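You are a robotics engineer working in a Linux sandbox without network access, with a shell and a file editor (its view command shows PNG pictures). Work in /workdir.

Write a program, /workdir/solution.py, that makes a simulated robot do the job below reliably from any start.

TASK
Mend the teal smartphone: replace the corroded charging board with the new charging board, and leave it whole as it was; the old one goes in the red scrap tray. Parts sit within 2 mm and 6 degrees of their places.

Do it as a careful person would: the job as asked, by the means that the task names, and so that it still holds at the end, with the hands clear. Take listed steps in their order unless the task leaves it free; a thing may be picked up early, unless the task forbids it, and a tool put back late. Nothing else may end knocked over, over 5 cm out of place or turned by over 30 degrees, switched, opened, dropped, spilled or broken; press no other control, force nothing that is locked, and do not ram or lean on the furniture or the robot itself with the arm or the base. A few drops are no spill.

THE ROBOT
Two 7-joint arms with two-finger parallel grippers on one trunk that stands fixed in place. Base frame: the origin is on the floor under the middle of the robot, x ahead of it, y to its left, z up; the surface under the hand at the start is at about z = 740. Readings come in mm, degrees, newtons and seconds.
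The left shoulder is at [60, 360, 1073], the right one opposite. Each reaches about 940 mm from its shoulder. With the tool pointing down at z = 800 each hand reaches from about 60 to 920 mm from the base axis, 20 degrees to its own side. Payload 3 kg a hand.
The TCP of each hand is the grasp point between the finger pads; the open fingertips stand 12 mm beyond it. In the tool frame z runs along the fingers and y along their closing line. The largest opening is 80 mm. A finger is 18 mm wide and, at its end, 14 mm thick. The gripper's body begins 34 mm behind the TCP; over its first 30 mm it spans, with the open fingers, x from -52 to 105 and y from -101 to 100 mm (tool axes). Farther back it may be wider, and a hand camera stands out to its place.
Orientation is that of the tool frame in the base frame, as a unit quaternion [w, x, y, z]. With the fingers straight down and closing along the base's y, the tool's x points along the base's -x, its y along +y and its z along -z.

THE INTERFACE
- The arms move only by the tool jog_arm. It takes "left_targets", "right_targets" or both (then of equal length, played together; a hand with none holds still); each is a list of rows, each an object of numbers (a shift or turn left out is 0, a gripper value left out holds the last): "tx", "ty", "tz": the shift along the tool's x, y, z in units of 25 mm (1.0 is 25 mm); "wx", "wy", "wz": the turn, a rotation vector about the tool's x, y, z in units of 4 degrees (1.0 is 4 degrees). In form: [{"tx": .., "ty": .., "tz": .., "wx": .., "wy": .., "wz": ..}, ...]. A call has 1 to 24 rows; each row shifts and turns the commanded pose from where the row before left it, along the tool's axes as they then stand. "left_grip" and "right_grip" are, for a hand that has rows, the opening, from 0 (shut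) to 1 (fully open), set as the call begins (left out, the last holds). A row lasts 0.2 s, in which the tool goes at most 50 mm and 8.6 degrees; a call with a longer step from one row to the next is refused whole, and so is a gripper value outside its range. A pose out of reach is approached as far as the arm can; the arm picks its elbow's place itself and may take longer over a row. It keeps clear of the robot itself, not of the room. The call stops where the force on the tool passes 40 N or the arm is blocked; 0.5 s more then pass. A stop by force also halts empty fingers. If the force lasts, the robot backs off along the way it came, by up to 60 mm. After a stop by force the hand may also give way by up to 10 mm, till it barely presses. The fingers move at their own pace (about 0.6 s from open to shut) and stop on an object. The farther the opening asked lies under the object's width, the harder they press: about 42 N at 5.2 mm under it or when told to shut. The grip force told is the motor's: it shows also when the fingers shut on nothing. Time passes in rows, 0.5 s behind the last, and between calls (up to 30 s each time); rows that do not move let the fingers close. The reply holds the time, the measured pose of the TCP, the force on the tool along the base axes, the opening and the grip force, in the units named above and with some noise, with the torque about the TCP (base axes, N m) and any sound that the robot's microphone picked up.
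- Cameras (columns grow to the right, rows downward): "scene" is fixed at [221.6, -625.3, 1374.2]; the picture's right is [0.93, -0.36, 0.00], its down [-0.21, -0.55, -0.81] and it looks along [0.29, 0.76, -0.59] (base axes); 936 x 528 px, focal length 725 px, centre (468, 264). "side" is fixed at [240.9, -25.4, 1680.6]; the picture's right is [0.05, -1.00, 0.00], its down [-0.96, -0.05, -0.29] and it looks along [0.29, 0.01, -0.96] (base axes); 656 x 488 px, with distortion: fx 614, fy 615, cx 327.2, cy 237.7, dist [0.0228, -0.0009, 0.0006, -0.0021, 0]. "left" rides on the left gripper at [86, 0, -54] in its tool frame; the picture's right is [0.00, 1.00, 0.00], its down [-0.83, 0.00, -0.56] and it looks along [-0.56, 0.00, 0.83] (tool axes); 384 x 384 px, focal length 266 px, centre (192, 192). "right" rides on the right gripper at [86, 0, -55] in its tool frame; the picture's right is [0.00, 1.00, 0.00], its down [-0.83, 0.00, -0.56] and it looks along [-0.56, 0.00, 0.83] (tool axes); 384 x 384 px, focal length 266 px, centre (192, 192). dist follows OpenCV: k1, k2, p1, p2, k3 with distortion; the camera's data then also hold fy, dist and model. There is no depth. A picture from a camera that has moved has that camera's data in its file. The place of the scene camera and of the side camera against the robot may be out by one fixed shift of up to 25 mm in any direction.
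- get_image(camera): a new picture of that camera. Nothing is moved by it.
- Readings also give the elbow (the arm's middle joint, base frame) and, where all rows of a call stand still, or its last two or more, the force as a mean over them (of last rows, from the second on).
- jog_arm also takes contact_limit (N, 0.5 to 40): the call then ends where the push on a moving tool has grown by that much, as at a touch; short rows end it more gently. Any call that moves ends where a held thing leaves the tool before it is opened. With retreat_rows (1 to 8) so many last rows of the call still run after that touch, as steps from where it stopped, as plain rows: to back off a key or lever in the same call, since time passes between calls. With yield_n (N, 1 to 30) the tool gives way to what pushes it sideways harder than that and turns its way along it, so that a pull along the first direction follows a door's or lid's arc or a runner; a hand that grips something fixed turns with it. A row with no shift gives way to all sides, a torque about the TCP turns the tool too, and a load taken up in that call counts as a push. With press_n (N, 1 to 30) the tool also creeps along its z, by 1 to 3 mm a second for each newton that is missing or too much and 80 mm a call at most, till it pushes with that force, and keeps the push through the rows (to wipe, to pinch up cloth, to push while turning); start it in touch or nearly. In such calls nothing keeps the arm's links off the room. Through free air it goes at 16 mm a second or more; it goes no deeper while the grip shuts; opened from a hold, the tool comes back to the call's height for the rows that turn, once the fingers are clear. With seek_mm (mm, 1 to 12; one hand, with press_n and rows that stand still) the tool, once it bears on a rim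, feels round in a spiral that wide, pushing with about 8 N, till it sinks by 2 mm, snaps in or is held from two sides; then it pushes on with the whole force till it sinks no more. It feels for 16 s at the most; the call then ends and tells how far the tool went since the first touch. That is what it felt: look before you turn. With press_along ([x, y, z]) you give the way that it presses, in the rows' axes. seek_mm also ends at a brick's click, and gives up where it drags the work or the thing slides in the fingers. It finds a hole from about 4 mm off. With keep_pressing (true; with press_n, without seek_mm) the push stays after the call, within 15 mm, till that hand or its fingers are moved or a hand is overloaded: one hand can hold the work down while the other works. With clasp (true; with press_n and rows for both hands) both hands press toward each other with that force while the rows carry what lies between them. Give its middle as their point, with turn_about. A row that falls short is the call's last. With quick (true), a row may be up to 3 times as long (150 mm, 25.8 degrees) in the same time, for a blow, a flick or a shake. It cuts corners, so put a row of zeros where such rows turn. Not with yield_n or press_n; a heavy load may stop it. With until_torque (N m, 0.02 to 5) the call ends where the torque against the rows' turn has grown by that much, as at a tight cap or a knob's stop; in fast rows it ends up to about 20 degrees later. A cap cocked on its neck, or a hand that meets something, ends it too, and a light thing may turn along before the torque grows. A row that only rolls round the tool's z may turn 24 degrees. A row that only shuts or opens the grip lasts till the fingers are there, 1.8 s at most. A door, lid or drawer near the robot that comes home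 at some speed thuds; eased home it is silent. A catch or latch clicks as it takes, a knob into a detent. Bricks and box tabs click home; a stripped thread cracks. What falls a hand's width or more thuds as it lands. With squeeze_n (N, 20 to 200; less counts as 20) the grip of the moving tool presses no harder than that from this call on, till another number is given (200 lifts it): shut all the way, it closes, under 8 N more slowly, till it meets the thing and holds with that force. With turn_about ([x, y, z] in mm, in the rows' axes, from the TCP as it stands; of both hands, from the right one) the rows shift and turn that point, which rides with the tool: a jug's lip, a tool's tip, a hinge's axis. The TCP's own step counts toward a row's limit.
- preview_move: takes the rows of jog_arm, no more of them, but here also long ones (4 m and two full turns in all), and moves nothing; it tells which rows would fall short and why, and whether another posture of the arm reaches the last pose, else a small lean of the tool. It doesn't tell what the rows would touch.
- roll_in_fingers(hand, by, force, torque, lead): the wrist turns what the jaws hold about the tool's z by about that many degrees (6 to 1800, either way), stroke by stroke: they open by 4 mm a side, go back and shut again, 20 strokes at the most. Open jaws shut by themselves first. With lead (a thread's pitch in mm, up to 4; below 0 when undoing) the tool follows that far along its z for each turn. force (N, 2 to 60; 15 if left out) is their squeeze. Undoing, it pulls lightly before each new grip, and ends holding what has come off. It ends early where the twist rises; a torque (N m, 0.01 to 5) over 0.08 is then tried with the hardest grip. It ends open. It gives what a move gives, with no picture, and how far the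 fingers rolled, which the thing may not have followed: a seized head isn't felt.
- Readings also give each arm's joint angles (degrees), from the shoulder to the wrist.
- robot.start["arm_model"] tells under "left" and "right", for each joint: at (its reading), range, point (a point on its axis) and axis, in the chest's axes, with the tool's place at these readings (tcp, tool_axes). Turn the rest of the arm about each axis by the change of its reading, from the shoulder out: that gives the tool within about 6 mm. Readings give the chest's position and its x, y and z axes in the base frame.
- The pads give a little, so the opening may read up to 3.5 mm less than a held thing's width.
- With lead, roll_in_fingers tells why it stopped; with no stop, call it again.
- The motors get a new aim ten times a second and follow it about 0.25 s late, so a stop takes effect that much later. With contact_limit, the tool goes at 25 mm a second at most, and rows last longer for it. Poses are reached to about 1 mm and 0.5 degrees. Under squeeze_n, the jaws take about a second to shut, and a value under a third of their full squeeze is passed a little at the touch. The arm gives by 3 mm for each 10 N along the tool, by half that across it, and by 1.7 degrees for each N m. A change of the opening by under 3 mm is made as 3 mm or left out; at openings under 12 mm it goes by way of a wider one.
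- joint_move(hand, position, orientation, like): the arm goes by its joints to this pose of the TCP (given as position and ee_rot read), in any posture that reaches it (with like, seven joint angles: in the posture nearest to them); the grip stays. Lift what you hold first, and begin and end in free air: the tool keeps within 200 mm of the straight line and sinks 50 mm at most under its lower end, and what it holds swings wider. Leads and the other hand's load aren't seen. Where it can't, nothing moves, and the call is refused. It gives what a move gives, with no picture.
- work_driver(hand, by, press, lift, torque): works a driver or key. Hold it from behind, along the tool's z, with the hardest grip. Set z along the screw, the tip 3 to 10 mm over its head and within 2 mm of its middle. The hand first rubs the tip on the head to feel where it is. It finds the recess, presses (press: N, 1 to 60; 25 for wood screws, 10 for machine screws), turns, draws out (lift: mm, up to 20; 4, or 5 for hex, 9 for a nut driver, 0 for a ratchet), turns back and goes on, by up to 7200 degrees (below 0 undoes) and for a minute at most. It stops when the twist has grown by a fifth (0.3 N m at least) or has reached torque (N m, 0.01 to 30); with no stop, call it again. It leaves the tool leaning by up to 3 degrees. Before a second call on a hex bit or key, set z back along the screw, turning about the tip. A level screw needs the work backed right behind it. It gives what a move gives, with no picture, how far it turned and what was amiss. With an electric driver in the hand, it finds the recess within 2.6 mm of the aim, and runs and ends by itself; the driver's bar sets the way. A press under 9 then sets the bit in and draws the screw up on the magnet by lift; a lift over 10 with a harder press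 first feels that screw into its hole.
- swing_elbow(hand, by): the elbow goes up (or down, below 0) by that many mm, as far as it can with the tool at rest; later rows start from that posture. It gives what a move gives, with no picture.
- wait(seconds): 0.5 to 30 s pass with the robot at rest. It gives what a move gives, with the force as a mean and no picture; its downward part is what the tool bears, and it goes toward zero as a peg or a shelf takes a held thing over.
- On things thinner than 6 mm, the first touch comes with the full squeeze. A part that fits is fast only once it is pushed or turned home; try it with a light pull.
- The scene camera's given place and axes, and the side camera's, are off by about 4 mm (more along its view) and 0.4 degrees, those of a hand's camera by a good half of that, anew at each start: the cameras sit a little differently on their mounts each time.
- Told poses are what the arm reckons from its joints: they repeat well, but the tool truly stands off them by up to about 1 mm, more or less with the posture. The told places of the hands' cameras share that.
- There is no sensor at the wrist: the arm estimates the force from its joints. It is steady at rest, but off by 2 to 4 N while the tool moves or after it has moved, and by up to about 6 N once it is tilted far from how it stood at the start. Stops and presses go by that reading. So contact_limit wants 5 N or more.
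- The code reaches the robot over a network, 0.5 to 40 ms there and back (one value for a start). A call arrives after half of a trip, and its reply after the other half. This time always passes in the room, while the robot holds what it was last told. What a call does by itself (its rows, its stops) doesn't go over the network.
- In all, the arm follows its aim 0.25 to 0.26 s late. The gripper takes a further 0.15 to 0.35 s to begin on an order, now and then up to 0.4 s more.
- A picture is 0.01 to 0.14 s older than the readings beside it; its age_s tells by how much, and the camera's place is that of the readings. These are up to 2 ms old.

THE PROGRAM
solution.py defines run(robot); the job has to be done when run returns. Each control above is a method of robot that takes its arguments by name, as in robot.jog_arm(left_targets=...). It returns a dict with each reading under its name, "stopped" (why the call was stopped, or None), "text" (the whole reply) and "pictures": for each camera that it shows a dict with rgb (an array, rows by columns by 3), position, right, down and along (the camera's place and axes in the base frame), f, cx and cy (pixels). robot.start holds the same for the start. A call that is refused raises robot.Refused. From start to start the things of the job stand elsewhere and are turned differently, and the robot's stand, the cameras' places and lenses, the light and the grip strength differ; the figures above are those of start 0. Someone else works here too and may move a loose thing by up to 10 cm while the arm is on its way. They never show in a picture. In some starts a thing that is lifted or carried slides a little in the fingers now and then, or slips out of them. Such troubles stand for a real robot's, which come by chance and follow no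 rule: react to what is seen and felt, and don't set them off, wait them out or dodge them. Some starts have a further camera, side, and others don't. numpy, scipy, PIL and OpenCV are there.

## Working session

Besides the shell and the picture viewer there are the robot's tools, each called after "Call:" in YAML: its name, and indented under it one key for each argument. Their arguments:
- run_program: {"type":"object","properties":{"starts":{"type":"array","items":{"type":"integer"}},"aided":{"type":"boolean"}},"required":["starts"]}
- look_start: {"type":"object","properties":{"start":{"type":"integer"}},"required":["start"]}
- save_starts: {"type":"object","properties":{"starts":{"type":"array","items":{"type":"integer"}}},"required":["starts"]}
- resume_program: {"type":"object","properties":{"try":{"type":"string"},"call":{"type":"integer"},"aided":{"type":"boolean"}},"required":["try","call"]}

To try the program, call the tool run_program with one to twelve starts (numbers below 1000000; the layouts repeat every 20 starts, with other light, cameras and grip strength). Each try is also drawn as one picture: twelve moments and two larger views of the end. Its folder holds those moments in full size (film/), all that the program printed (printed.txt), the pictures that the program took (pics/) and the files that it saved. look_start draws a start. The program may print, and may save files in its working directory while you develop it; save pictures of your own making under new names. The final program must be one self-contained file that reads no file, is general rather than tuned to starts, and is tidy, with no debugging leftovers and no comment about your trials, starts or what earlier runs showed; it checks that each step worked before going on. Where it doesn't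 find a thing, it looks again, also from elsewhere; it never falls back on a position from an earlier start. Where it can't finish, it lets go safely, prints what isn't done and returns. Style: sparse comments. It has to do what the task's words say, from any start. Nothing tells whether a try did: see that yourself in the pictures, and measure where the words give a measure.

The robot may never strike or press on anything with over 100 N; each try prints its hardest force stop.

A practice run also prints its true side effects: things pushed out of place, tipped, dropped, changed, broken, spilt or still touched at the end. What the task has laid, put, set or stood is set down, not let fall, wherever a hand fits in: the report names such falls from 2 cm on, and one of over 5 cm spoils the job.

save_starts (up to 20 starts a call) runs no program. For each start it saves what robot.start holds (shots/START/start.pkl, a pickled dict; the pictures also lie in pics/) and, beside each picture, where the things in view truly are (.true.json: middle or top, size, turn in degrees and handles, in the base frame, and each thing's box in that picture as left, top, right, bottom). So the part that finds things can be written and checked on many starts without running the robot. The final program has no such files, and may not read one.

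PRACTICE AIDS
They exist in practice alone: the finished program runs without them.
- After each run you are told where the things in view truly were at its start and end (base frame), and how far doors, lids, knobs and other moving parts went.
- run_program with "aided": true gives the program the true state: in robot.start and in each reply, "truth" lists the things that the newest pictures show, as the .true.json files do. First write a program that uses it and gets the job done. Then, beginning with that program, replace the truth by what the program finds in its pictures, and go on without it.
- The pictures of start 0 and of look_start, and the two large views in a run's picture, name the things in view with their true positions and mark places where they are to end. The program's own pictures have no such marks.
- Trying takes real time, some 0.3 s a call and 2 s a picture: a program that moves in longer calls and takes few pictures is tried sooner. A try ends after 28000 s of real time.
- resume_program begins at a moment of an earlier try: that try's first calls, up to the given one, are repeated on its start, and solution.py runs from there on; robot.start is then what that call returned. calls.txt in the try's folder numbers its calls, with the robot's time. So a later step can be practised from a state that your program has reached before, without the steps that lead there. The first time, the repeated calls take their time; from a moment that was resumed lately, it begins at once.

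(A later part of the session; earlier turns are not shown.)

View /workdir/pics/scenes.png

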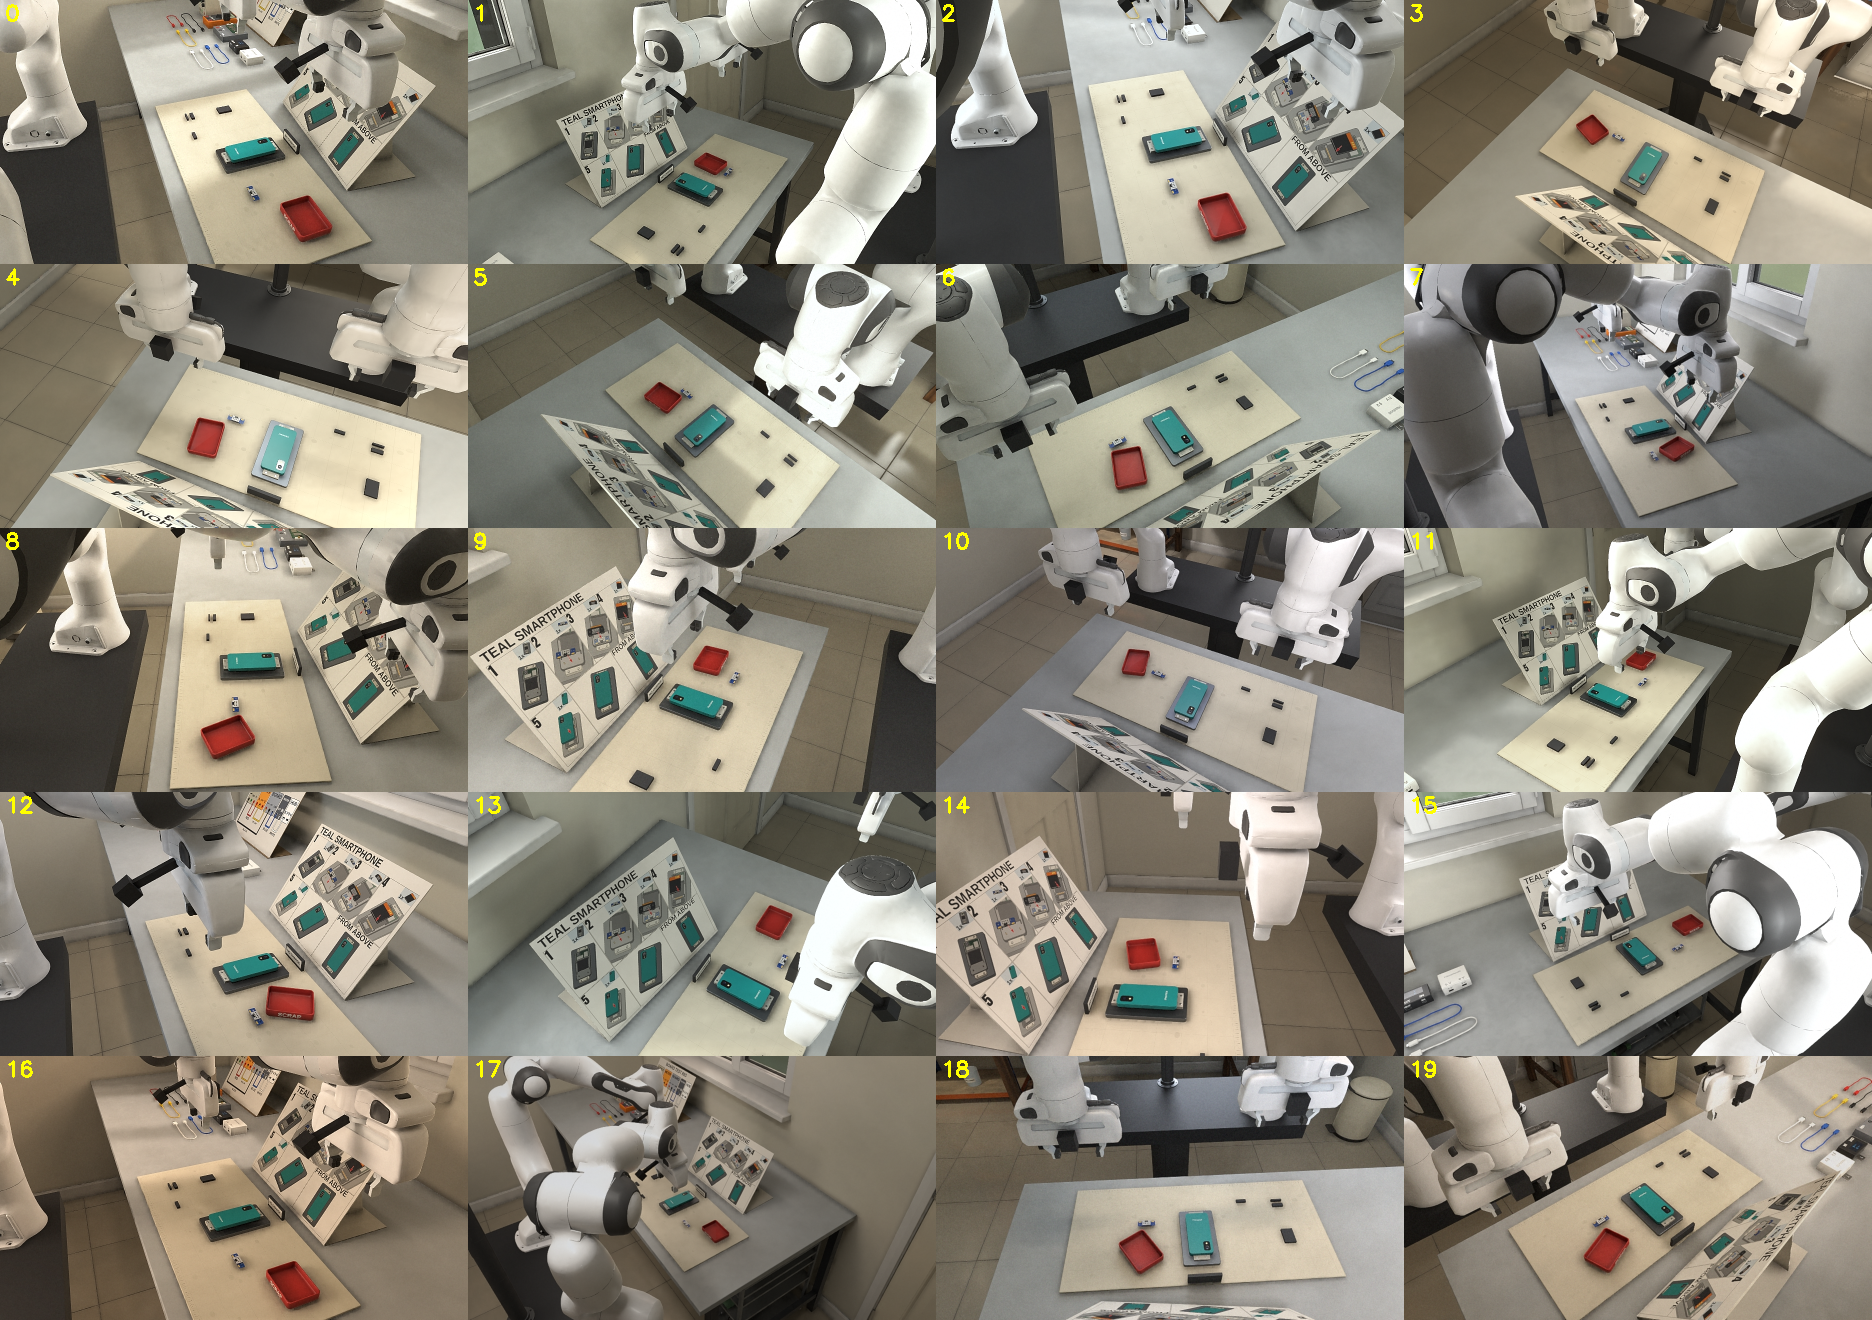

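View /workdir/pics/z.png

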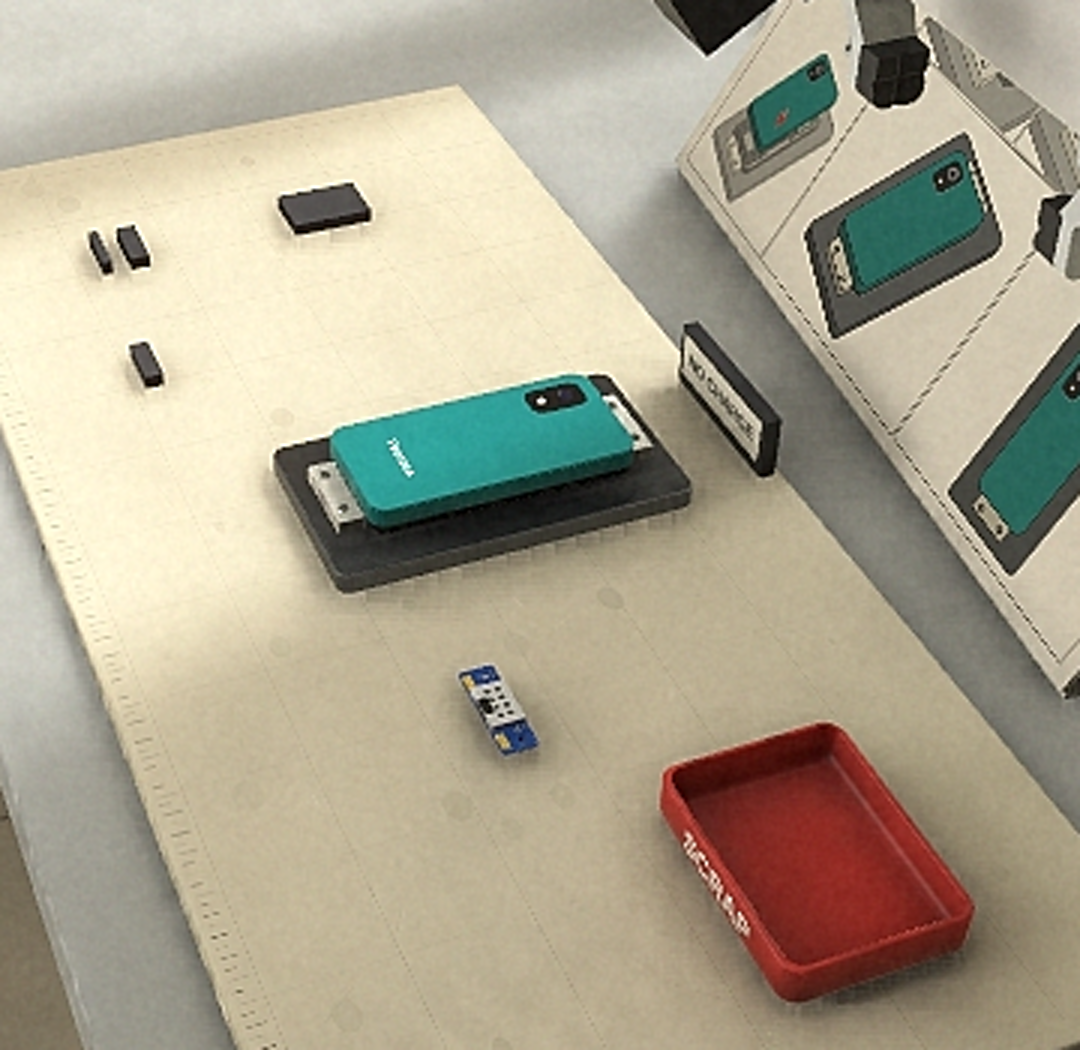

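```bash
mkdir -p /workdir/dev; cd /workdir; cat > dev/lib.py <<'EOF'
import math, json, pickle
import numpy as np
import cv2
from scipy.spatial.transform import Rotation as Rot

DOWN = np.diag([-1.0, 1.0, -1.0])
def rz(a): return Rot.from_euler('z', a, degrees=True).as_matrix()
def ry(a): return Rot.from_euler('y', a, degrees=True).as_matrix()
def rx(a): return Rot.from_euler('x', a, degrees=True).as_matrix()
def q2m(q): return Rot.from_quat([q[1], q[2], q[3], q[0]]).as_matrix()

class Arm:
    def __init__(s, robot, side):
        s.r, s.side = robot, side
        s.take(robot.start)
    def take(s, rep):
        s.rep = rep
        k = s.side
        s.p = np.array(rep[k + '_position'], float)
        s.R = q2m(rep[k + '_ee_rot'])
        s.F = np.array(rep[k + '_ft_force'], float)
        s.T = np.array(rep[k + '_ft_torque'], float)
        s.w = rep[k + '_gripper_width']
        s.gf = rep[k + '_gripper_force']
        return rep
    def show(s, tag=''):
        e = Rot.from_matrix(s.R @ DOWN.T).as_rotvec(degrees=True)
        print(tag, 't', s.rep['t'], 'p', s.p, 'rot', e.round(2), 'F', s.F, 'T', s.T, 'w', s.w, s.gf, 'stop', s.rep['stopped'], s.rep.get('sound', ''))
    def rows(s, p, R, step=40, turn=7.5, n=None):
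        p = np.array(p, float)
        R = s.R if R is None else R
        rv = Rot.from_matrix(s.R.T @ R).as_rotvec()
        n = n or max(1, math.ceil(np.linalg.norm(p - s.p) / step), math.ceil(np.degrees(np.linalg.norm(rv)) / turn))
        out = []
        for i in range(n):
            Ri = s.R @ Rot.from_rotvec(rv * i / n).as_matrix()
            t = Ri.T @ (p - s.p) / n / 25
            w = np.degrees(rv) / n / 4
            out.append(dict(zip(('tx', 'ty', 'tz', 'wx', 'wy', 'wz'), map(float, (*t, *w)))))
        return out
    def jog(s, rows, grip=None, **kw):
        kw[s.side + '_targets'] = rows
        if grip is not None: kw[s.side + '_grip'] = float(grip) / 80
        return s.take(s.r.jog_arm(**kw))
    def go(s, p, R=None, grip=None, step=40, n=None, still=0, **kw):
        rows = s.rows(p, R, step, n=n) + [{'tx': 0.0}] * still
        for i in range(0, len(rows), 24):
            rep = s.jog(rows[i:i + 24], grip, **kw)
            if rep['stopped']: break
        return rep
    def grip(s, w, **kw):
        return s.jog([{'tx': 0.0}], w, **kw)
    def pic(s, name=None, cam=None):
        cam = cam or s.side
        p = s.r.get_image(camera=cam)['pictures'][cam]
        if name:
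            cv2.imwrite(name + '.png', p['rgb'][:, :, ::-1])
            pickle.dump(dict(p, tcp=s.p, R=s.R, w=s.w), open(name + '.pkl', 'wb'))
        return p
    def view(s, target, dist, R):
        along = R @ np.array([-0.563, 0, 0.826])
        cam = np.array(target, float) - along * dist
        return s.go(cam - R @ np.array([86, 0, -54.]), R)
EOF
cat > dev/mk.sh <<'EOF'
#!/bin/bash
cat /workdir/dev/lib.py "$@" > /workdir/solution.py
EOF
chmod +x dev/mk.sh
cat > dev/e1.py <<'EOF'

def run(robot):
    import os
    print(os.getcwd(), os.path.exists('/workdir/dev/lib.py'))
    L = Arm(robot, 'left'); Rr = Arm(robot, 'right')
    Rr.go([450, -350, 1060]); Rr.show()
    print(Rr.rep['text']); print(Rr.rep.keys(), Rr.rep['pictures'].keys())
    L.take(Rr.rep)
    R = rz(-6) @ ry(-20) @ DOWN
    c = np.array([813, 42, 873.])
    u = rz(-6) @ np.array([0, -1, 0.]); v = rz(-6) @ np.array([0.5, 0, 0.866])
    L.view(c, 330, R); L.show(); L.pic('all')
    for i, a in enumerate([-150, -50, 50, 150]):
        L.view(c + u * a + v * 25 - np.array([20,0,0]), 150, R); L.show(); L.pic(f'top{i}')
    L.view(c + u * -150 + v * -60- np.array([20,0,0]), 170, R); L.show(); L.pic(f'bot0')
    L.view(c, 330, R)
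EOF
dev/mk.sh dev/e1.py
```

```text
(no output)
```

Call:
run_program:
  starts: [0]
  aided: true

```text
start 0: the program ran to its end; ended at 14 s after 14 calls; force stops 0; side effects: none; picture: runs/002_start0/film.png
truly, at the start (base frame, mm): new charging board middle [480.0, -95.0, 755.0], turned -90.0 degrees; teal housing middle [530.0, 40.0, 768.0], turned -90.0 degrees; mend scrap top [555.0, -205.0, 750.0], turned -90.0 degrees; red scrap tray middle [555.0, -205.0, 756.0], turned -90.0 degrees; clamped smartphone middle [530.0, 40.0, 758.0], turned -90.0 degrees; cream job board middle [500.0, 40.0, 759.0], turned -90.0 degrees; smartphone leaflet middle [813.0, 42.0, 873.0], turned -96.0 degrees
truly, at the end (base frame, mm): new charging board middle [480.0, -95.0, 755.0], turned -90.0 degrees; teal housing middle [530.0, 40.0, 768.0], turned -90.0 degrees; mend scrap top [555.0, -205.0, 750.0], turned -90.0 degrees; smartphone leaflet middle [813.0, 42.0, 873.0], turned -96.0 degrees; clamped smartphone middle [530.0, 40.0, 758.0], turned -90.0 degrees; cream job board middle [500.0, 40.0, 759.0], turned -90.0 degrees; red scrap tray middle [555.0, -205.0, 756.0], turned -90.0 degrees
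/workdir/runs/002_start0 True
 t 1.6 p [ 449.6 -349.8 1060.1] rot [ 0.11 -0.11  0.11] F [-0.3  1.4 -1.7] T [-0.25 -0.1  -0.17] w 80.0 0.0 stop None 
t: 1.6
left_position: [528.1, 164.6, 1069.0]
left_ee_rot: [0.0, -0.001, 1.0, 0.0]
left_ft_force: [-0.2, 0.3, 0.1]
left_ft_torque: [0.04, -0.04, 0.07]
left_gripper_width: 80.0
left_gripper_force: 0.0
left_joint angles: [17.7, -6.7, 4.9, 126.7, 0.6, 60.0, 22.3]
left_elbow: [101.0, 340.0, 1396.0]
right_position: [449.6, -349.8, 1060.1]
right_ee_rot: [0.001, -0.001, 1.0, 0.001]
right_ft_force: [-0.3, 1.4, -1.7]
right_ft_torque: [-0.25, -0.1, -0.17]
right_gripper_width: 80.0
right_gripper_force: 0.0
right_joint angles: [5.1, -27.3, -3.5, 147.9, -1.7, 59.2, 2.7]
right_elbow: [-11.0, -371.1, 1392.2]
right joints allow a turn about the tool's z of: [170.0, -260.0]
chest position: [0.3, 0.1, 1072.8]
chest axes: [[1.0, -0.0001, -0.0002], [0.0001, 1.0, -0.0001], [0.0002, 0.0001, 1.0]]
dict_keys(['stopped', 'text', 't', 'left_position', 'left_ee_rot', 'left_ft_force', 'left_ft_torque', 'left_gripper_width', 'left_gripper_force', 'left_joint angles', 'left_elbow', 'right_position', 'right_ee_rot', 'right_ft_force', 'right_ft_torque', 'right_gripper_width', 'right_gripper_force', 'right_joint angles', 'right_elbow', "right joints allow a turn about the tool's z of", 'chest position', 'chest axes', 'truth', 'pictures']) dict_keys([])
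 t 3.0 p [ 645.4   59.1 1044.6] rot [ -0.92 -19.93  -5.87] F [-3.3  0.7  0.7] T [-0.06 -0.28  0.03] w 80.0 0.2 stop None 
 t 4.8 p [799.5 192.1 960.8] rot [ -1.15 -20.06  -5.99] F [-1.1 -1.1  0.7] T [ 0.24 -0.01  0.13] w 80.0 0.0 stop None 
 t 5.9 p [788.4  93.8 960.8] rot [ -0.92 -20.06  -5.88] F [-2.  -0.7  0.7] T [ 0.05 -0.18  0.16] w 80.0 0.0 stop None 
 t 7.8 p [777.7  -7.1 961. ] rot [ -1.15 -20.17  -5.99] F [-2.   0.4  1.6] T [ 0.01 -0.11  0.14] w 80.0 0.1 stop None 
 t 9.6 p [ 766.6 -107.1  961.1] rot [ -1.15 -19.59  -5.99] F [-1.8  0.7  0.4] T [-0.05 -0.19  0.13] w 80.0 0.1 stop None 
 t 11.8 p [739.9 197.9 899.1] rot [ -1.15 -20.17  -6.11] F [-2.2 -3.   0.2] T [ 0.34 -0.27  0.34] w 80.0 0.1 stop None
```

```bash
cd /workdir/runs/002_start0; ls . pics film; cat calls.txt; python3 -c "
import cv2,numpy as np
ims=[cv2.resize(cv2.imread(n+'.png'),None,fx=1.7,fy=1.7,interpolation=cv2.INTER_CUBIC)[::-1,::-1] for n in ['all','top0','top1','top2','top3','bot0']]
cv2.imwrite('/workdir/pics/z.png',np.vstack([np.hstack(ims[:3]),np.hstack(ims[3:])]))
"
```

```text
.:
all.pkl
all.png
bot0.pkl
bot0.png
calls.txt
film
film.png
pics
printed.txt
solution.py
top0.pkl
top0.png
top1.pkl
top1.png
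top2.pkl
top2.png
top3.pkl
top3.png

film:
00_0s.png
01_0s.png
02_6s.png
03_6s.png
04_6s.png
05_6s.png
06_12s.png
07_12s.png
08_12s.png
09_12s.png
10_14s.png
11_14s.png

pics:
000_left.json
000_left.png
000_right.json
000_right.png
000_scene.json
000_scene.png
000_side.json
000_side.png
003_left.json
003_left.png
005_left.json
005_left.png
008_left.json
008_left.png
010_left.json
010_left.png
012_left.json
012_left.png
015_left.json
015_left.png
1 1.6 s jog_arm
2 3.0 s jog_arm
3 3.0 s get_image
4 4.8 s jog_arm
5 4.8 s get_image
6 5.9 s jog_arm
7 5.9 s get_image
8 7.8 s jog_arm
9 7.8 s get_image
10 9.6 s jog_arm
11 9.7 s get_image
12 11.8 s jog_arm
13 11.8 s get_image
14 13.5 s jog_arm
```

View /workdir/pics/z.png

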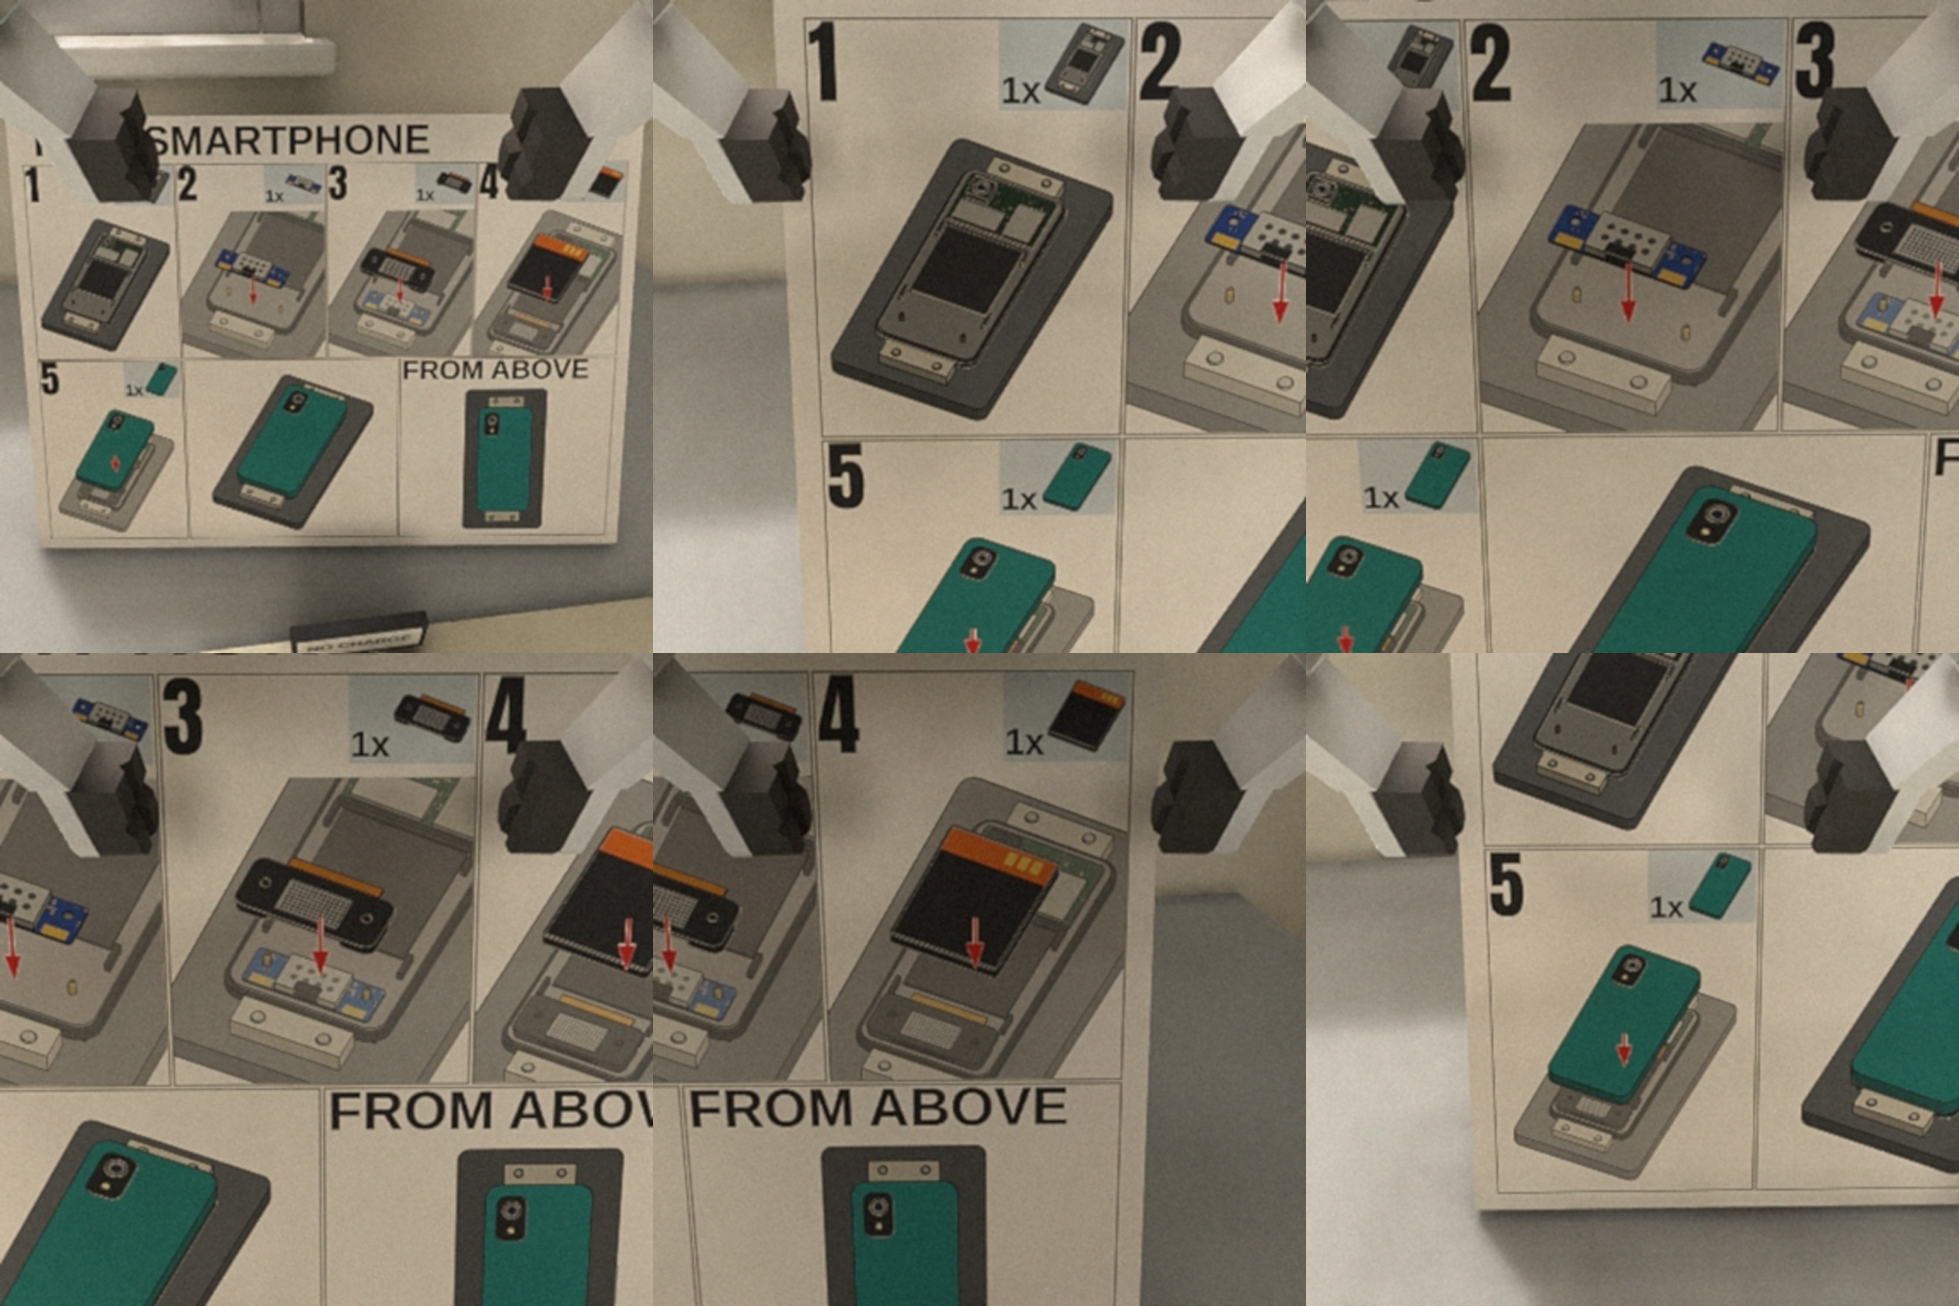

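```bash
cd /workdir; cat > dev/e2.py <<'EOF'

def run(robot):
    L = Arm(robot, 'left'); Rr = Arm(robot, 'right')
    Rr.go([450, -400, 1060])
    L.take(Rr.rep)
    TOP = ry(34.3) @ DOWN
    def v(name, c, d, R, up=60):
        L.go(L.p + [0, 0, up]) if up else None
        L.view(c, d, R); L.show(name); L.pic(name)
    v('a_top', [530, 40, 770], 190, TOP, 0)
    v('b_new', [480, -95, 755], 140, TOP)
    v('c_new', [480, -95, 755], 135, DOWN)
    v('d_ph', [480, 40, 765], 140, DOWN)
    v('e_rests', [480, 240, 750], 220, TOP)
    v('f_rests', [420, 240, 750], 150, DOWN)
    v('g_side', [530, 70, 760], 170, rz(-90) @ ry(-15) @ DOWN)
    v('h_side', [440, 240, 750], 170, rz(-90) @ ry(-15) @ DOWN)
    v('i_side', [480, -80, 750], 140, rz(-90) @ ry(-10) @ DOWN)
    L.go(L.p + [0, 0, 80])
    L.grip(0); L.pic('j_shut'); L.show()
    L.grip(20); L.pic('k_20'); L.show()
    L.grip(45); L.pic('l_45'); L.show()
EOF
dev/mk.sh dev/e2.py
cat > dev/mont.py <<'EOF'
import sys,cv2,numpy as np,glob
def mont(files,out='/workdir/pics/z.png',s=1.6,cols=3,flip=True,crop=None):
    ims=[]
    for f in files:
        im=cv2.imread(f)
        if crop: im=im[crop[1]:crop[3],crop[0]:crop[2]]
        im=cv2.resize(im,None,fx=s,fy=s,interpolation=cv2.INTER_CUBIC)
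        if flip: im=im[::-1,::-1].copy()
        cv2.putText(im,f.split('/')[-1][:-4],(5,18),0,0.6,(0,255,255),2)
        ims.append(im)
    while len(ims)%cols: ims.append(ims[0]*0)
    cv2.imwrite(out,np.vstack([np.hstack(ims[i:i+cols]) for i in range(0,len(ims),cols)]))
if __name__=='__main__':
    mont(sys.argv[3:],s=float(sys.argv[1]),cols=int(sys.argv[2]))
EOF
```

```text
(no output)
```

Call:
run_program:
  starts: [0]
  aided: true

```text
start 0: the program ran to its end; ended at 30 s after 34 calls; force stops 0; side effects: none; picture: runs/003_start0/film.png
truly, at the start (base frame, mm): new charging board middle [480.0, -95.0, 755.0], turned -90.0 degrees; teal housing middle [530.0, 40.0, 768.0], turned -90.0 degrees; mend scrap top [555.0, -205.0, 750.0], turned -90.0 degrees; red scrap tray middle [555.0, -205.0, 756.0], turned -90.0 degrees; clamped smartphone middle [530.0, 40.0, 758.0], turned -90.0 degrees; cream job board middle [500.0, 40.0, 759.0], turned -90.0 degrees; smartphone leaflet middle [813.0, 42.0, 873.0], turned -96.0 degrees
truly, at the end (base frame, mm): new charging board middle [480.0, -95.0, 755.0], turned -90.0 degrees; teal housing middle [530.0, 40.0, 768.0], turned -90.0 degrees; mend scrap top [555.0, -205.0, 750.0], turned -90.0 degrees; clamped smartphone middle [530.0, 40.0, 758.0], turned -90.0 degrees; cream job board middle [500.0, 40.0, 759.0], turned -90.0 degrees; red scrap tray middle [555.0, -205.0, 756.0], turned -90.0 degrees; smartphone leaflet middle [813.0, 42.0, 873.0], turned -96.0 degrees
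a_top t 3.7 p [570.6  39.6 867.2] rot [ 0.12 34.55 -0.23] F [3.3 0.5 1.5] T [0.15 0.12 0.08] w 80.0 0.0 stop None 
b_new t 6.1 p [521.1 -95.7 801.4] rot [ 0.12 34.44 -0.12] F [3.7 2.  0.9] T [-0.15  0.18  0.06] w 80.0 0.0 stop None 
c_new t 8.5 p [490.2 -95.  812.3] rot [ 0.11 -0.23  0.34] F [1.4 0.3 1.7] T [0.03 0.02 0.12] w 80.0 0.0 stop None 
d_ph t 10.8 p [487.1  39.4 826.9] rot [-0.34  0.34 -0.46] F [-0.6 -0.5  1.3] T [ 0.21 -0.04  0.02] w 80.0 0.0 stop None 
e_rests t 13.4 p [520.6 240.  877.6] rot [-0.12 33.97  0.23] F [2.4 0.  1. ] T [ 0.03  0.07 -0.09] w 80.0 0.0 stop None 
f_rests t 15.8 p [420.5 240.3 820.8] rot [-0.23  0.34 -0.23] F [0.9 0.5 0.8] T [0.2  0.17 0.08] w 80.0 0.1 stop None 
g_side t 19.9 p [530.2 102.4 840.8] rot [-11.48 -11.74 -89.7 ] F [-0.2  0.3  1.4] T [0.1  0.05 0.19] w 80.0 0.1 stop None 
h_side t 22.5 p [439.6 270.7 831. ] rot [-11.74 -11.87 -89.44] F [1.4 0.  1.4] T [0.13 0.15 0.01] w 80.0 0.1 stop None 
i_side t 25.8 p [481.  -76.7 814.1] rot [ -7.77  -7.89 -89.51] F [-0.7  0.3  0.9] T [ 0.11 -0.11  0.08] w 80.0 0.0 stop None 
 t 28.4 p [481.1 -76.9 893.8] rot [ -7.89  -8.15 -89.5 ] F [-1.1 -0.4  1.4] T [ 0.22 -0.01  0.05] w 0.0 32.0 stop None 
 t 29.3 p [481.1 -76.9 893.8] rot [ -7.89  -8.15 -89.5 ] F [-1.  -0.4  1.3] T [0.22 0.01 0.06] w 20.0 0.1 stop None 
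 t 30.4 p [481.1 -76.9 893.8] rot [ -7.89  -8.15 -89.5 ] F [-1.  -0.5  1.5] T [0.23 0.   0.03] w 45.0 0.0 stop None
```

```bash
cd /workdir; python3 dev/mont.py 1.25 4 runs/003_start0/?_*.png
```

```text
(no output)
```

View /workdir/pics/z.png

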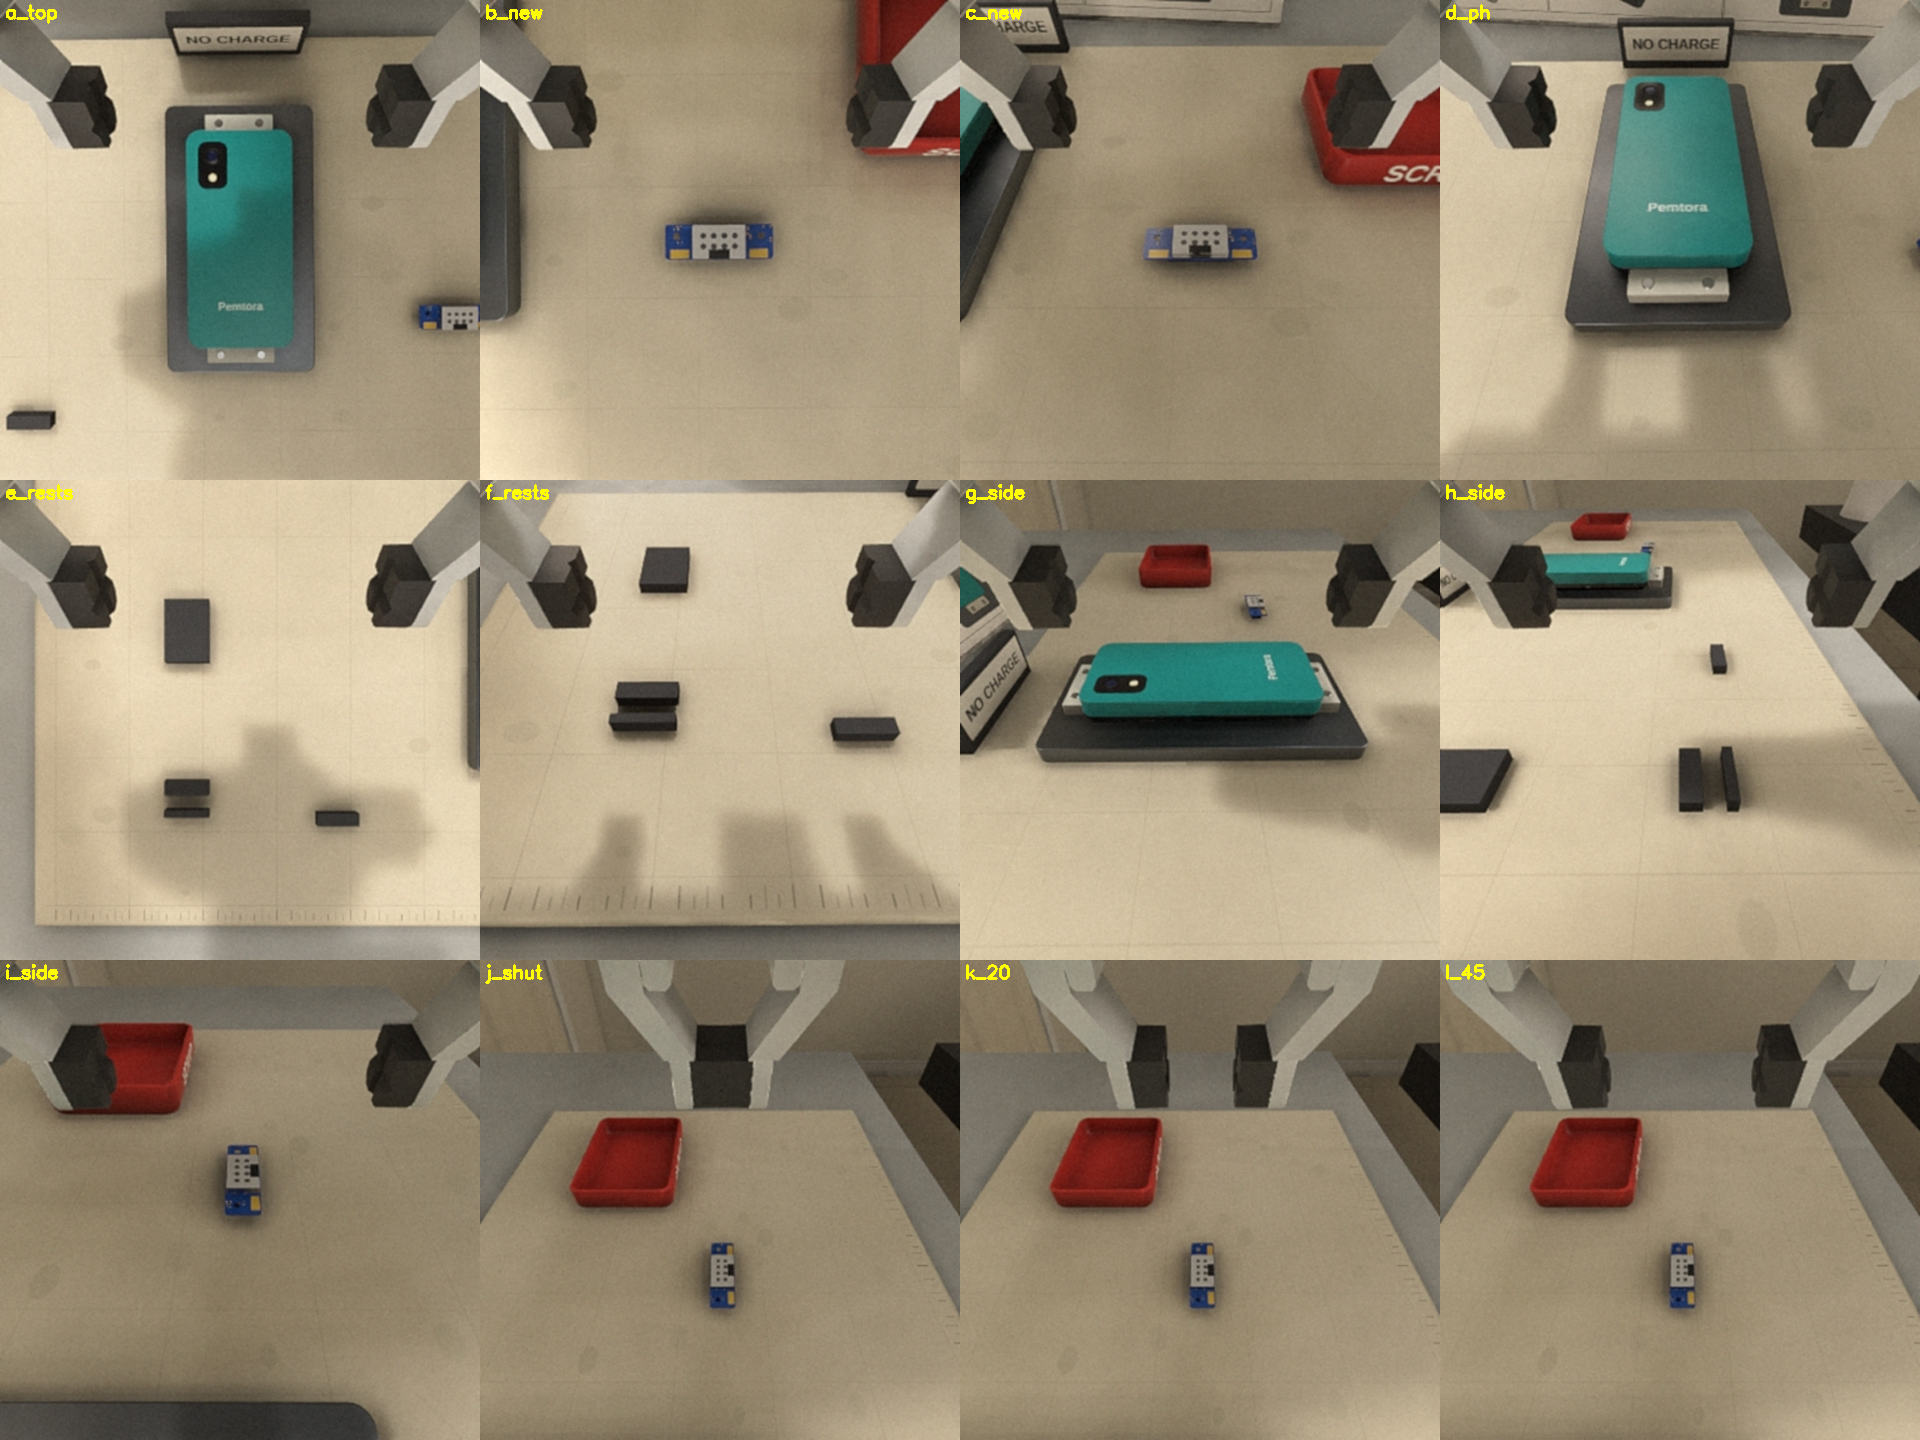

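```bash
cd /workdir; cat > dev/e3.py <<'EOF'

def truth(rep, *names):
    for o in rep.get('truth', []):
        if not names or any(n in o['name'] for n in names): print('   ', {k: v for k, v in o.items() if k != 'box'})

def run(robot):
    L = Arm(robot, 'left'); Rr = Arm(robot, 'right')
    Rr.go([450, -400, 1060])
    L.take(Rr.rep)
    TOP = ry(34.3) @ DOWN
    L.go([530, 170, 800], DOWN, grip=20); L.show()
    L.go([530, 170, 764], DOWN, still=3); L.show()
    for z in np.arange(760, 752, -1.0):
        L.go([530, 170, z], DOWN, still=3); L.show(f'z{z}')
        if L.F[2] > 10: break
    L.go([530, 170, 810], DOWN, grip=80)
    L.go([530, 40, 810], DOWN)
    L.go([530, 40, 774], DOWN, step=10, still=3); L.show(); L.pic('a_open')
    L.grip(0); L.show('grip'); L.pic('b_grip')
    for i in range(8):
        L.jog([{'tz': -1 / 25}, {'tx': 0}, {'tx': 0}]); L.show(f'up{i}')
        print([l for l in L.rep['text'].split('\n') if not l.startswith(('left', 'right', 'chest', 't:'))])
    L.go([530, 40, 820], DOWN, step=10); L.show(); L.pic('c_up')
    truth(robot.get_image(camera='side'))
EOF
dev/mk.sh dev/e3.py
```

```text
(no output)
```

Call:
run_program:
  starts: [0]
  aided: true

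```text
start 0: the program ran to its end; ended at 31 s after 26 calls; force stops 0; side effects: mend frame is still touched; mend housing is still touched; picture: runs/004_start0/film.png
truly, at the start (base frame, mm): new charging board middle [480.0, -95.0, 755.0], turned -90.0 degrees; teal housing middle [530.0, 40.0, 768.0], turned -90.0 degrees; mend scrap top [555.0, -205.0, 750.0], turned -90.0 degrees; red scrap tray middle [555.0, -205.0, 756.0], turned -90.0 degrees; clamped smartphone middle [530.0, 40.0, 758.0], turned -90.0 degrees; cream job board middle [500.0, 40.0, 759.0], turned -90.0 degrees; smartphone leaflet middle [813.0, 42.0, 873.0], turned -96.0 degrees
truly, at the end (base frame, mm): new charging board middle [480.0, -95.0, 755.0], turned -90.0 degrees; teal housing middle [531.0, 40.0, 818.0], turned -90.0 degrees; mend scrap top [555.0, -205.0, 750.0], turned -90.0 degrees; clamped smartphone middle [531.0, 40.0, 808.0], turned -90.0 degrees; cream job board middle [500.0, 40.0, 759.0], turned -90.0 degrees; red scrap tray middle [555.0, -205.0, 756.0], turned -90.0 degrees; smartphone leaflet middle [813.0, 42.0, 873.0], turned -96.0 degrees
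0.12] w 20.0 0.1 stop None 
z755.0 t 13.0 p [530.7 169.5 757.9] rot [ 0.   -0.23  0.  ] F [-1.1 -1.3 13.7] T [ 0.06 -0.03  0.13] w 19.9 0.0 stop None 
 t 18.6 p [529.2  39.5 774.3] rot [-0.11 -0.34 -0.46] F [0.  0.8 2.4] T [ 0.07 -0.01  0.11] w 80.0 0.1 stop None 
grip t 20.3 p [529.2  40.3 774.1] rot [ 0.11 -0.11 -0.23] F [-2.2  4.8  3.3] T [-0.39  0.21  0.04] w 59.8 41.9 stop None 
up0 t 21.4 p [529.2  40.3 774.1] rot [ 0.   -0.11 -0.23] F [-3.2  1.7  2. ] T [ 0.56 -0.1  -0.05] w 59.8 41.6 stop None 
[]
up1 t 22.5 p [529.3  40.3 774.2] rot [ 0.11 -0.11 -0.23] F [-4.1  4.9  1.5] T [ 0.66 -0.24  0.26] w 59.8 42.2 stop None 
[]
up2 t 23.6 p [529.3  39.7 774.2] rot [ 0.11  0.   -0.46] F [ 0.   1.7 -6.3] T [0.28 0.2  0.02] w 59.8 42.1 stop None 
[]
up3 t 24.8 p [529.2  39.7 774.2] rot [ 0.   -0.11 -0.34] F [ -0.6  -0.3 -10.9] T [ 0.14 -0.07  0.08] w 59.8 42.2 stop None 
[]
up4 t 25.9 p [529.2  39.7 775.1] rot [ 0.   -0.11 -0.34] F [ -0.8   0.  -10.5] T [ 0.15 -0.01  0.1 ] w 59.8 42.0 stop None 
[]
up5 t 27.0 p [529.   38.9 775.9] rot [ 0.   -0.11 -0.34] F [  0.2   0.7 -10.3] T [-0.01 -0.03  0.13] w 59.8 41.9 stop None 
[]
up6 t 28.1 p [529.3  38.9 777.2] rot [ 0.   -0.11 -0.34] F [  0.4  -0.5 -12.8] T [ 0.13  0.11 -0.02] w 59.8 41.8 stop None 
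[]
up7 t 29.2 p [529.1  39.1 778.3] rot [ 0.   -0.11 -0.34] F [  0.7  -0.4 -12.7] T [0.09 0.02 0.06] w 59.8 42.3 stop None 
[]
 t 30.7 p [530.2  40.2 823.7] rot [ 0.   -0.11  0.11] F [ -0.4   0.5 -11.6] T [ 0.04 -0.14 -0.02] w 59.8 42.2 stop None 
    {'name': 'new charging board', 'centre': [480.0, -95.0, 755.0], 'size': [46.0, 15.0, 4.0], 'yaw': -90.0, 'tilt': 0, 'foot_top_z': [753.0, 757.0]}
    {'name': 'teal housing', 'centre': [531.0, 40.0, 818.0], 'size': [60.0, 124.0, 9.0], 'yaw': -90.0, 'tilt': 0, 'foot_top_z': [813.0, 823.0]}
    {'name': 'mend scrap', 'top': [555.0, -205.0, 750.0], 'size': [94.0, 70.0], 'yaw': -90.0}
    {'name': 'clamped smartphone', 'centre': [531.0, 40.0, 808.0], 'size': [92.0, 166.0, 24.0], 'yaw': -90.0, 'tilt': 0, 'foot_top_z': [795.0, 820.0]}
    {'name': 'cream job board', 'centre': [500.0, 40.0, 759.0], 'size': [680.0, 320.0, 38.0], 'yaw': -90.0, 'tilt': 0, 'foot_top_z': [740.0, 778.0]}
    {'name': 'red scrap tray', 'centre': [555.0, -205.0, 756.0], 'size': [100.0, 76.0, 20.0], 'yaw': -90.0, 'tilt': 0, 'foot_top_z': [746.0, 766.0]}
    {'name': 'smartphone leaflet', 'centre': [813.0, 42.0, 873.0], 'size': [420.0, 193.0, 265.0], 'yaw': -96.0, 'tilt': 0, 'foot_top_z': [740.0, 1005.0]}
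```

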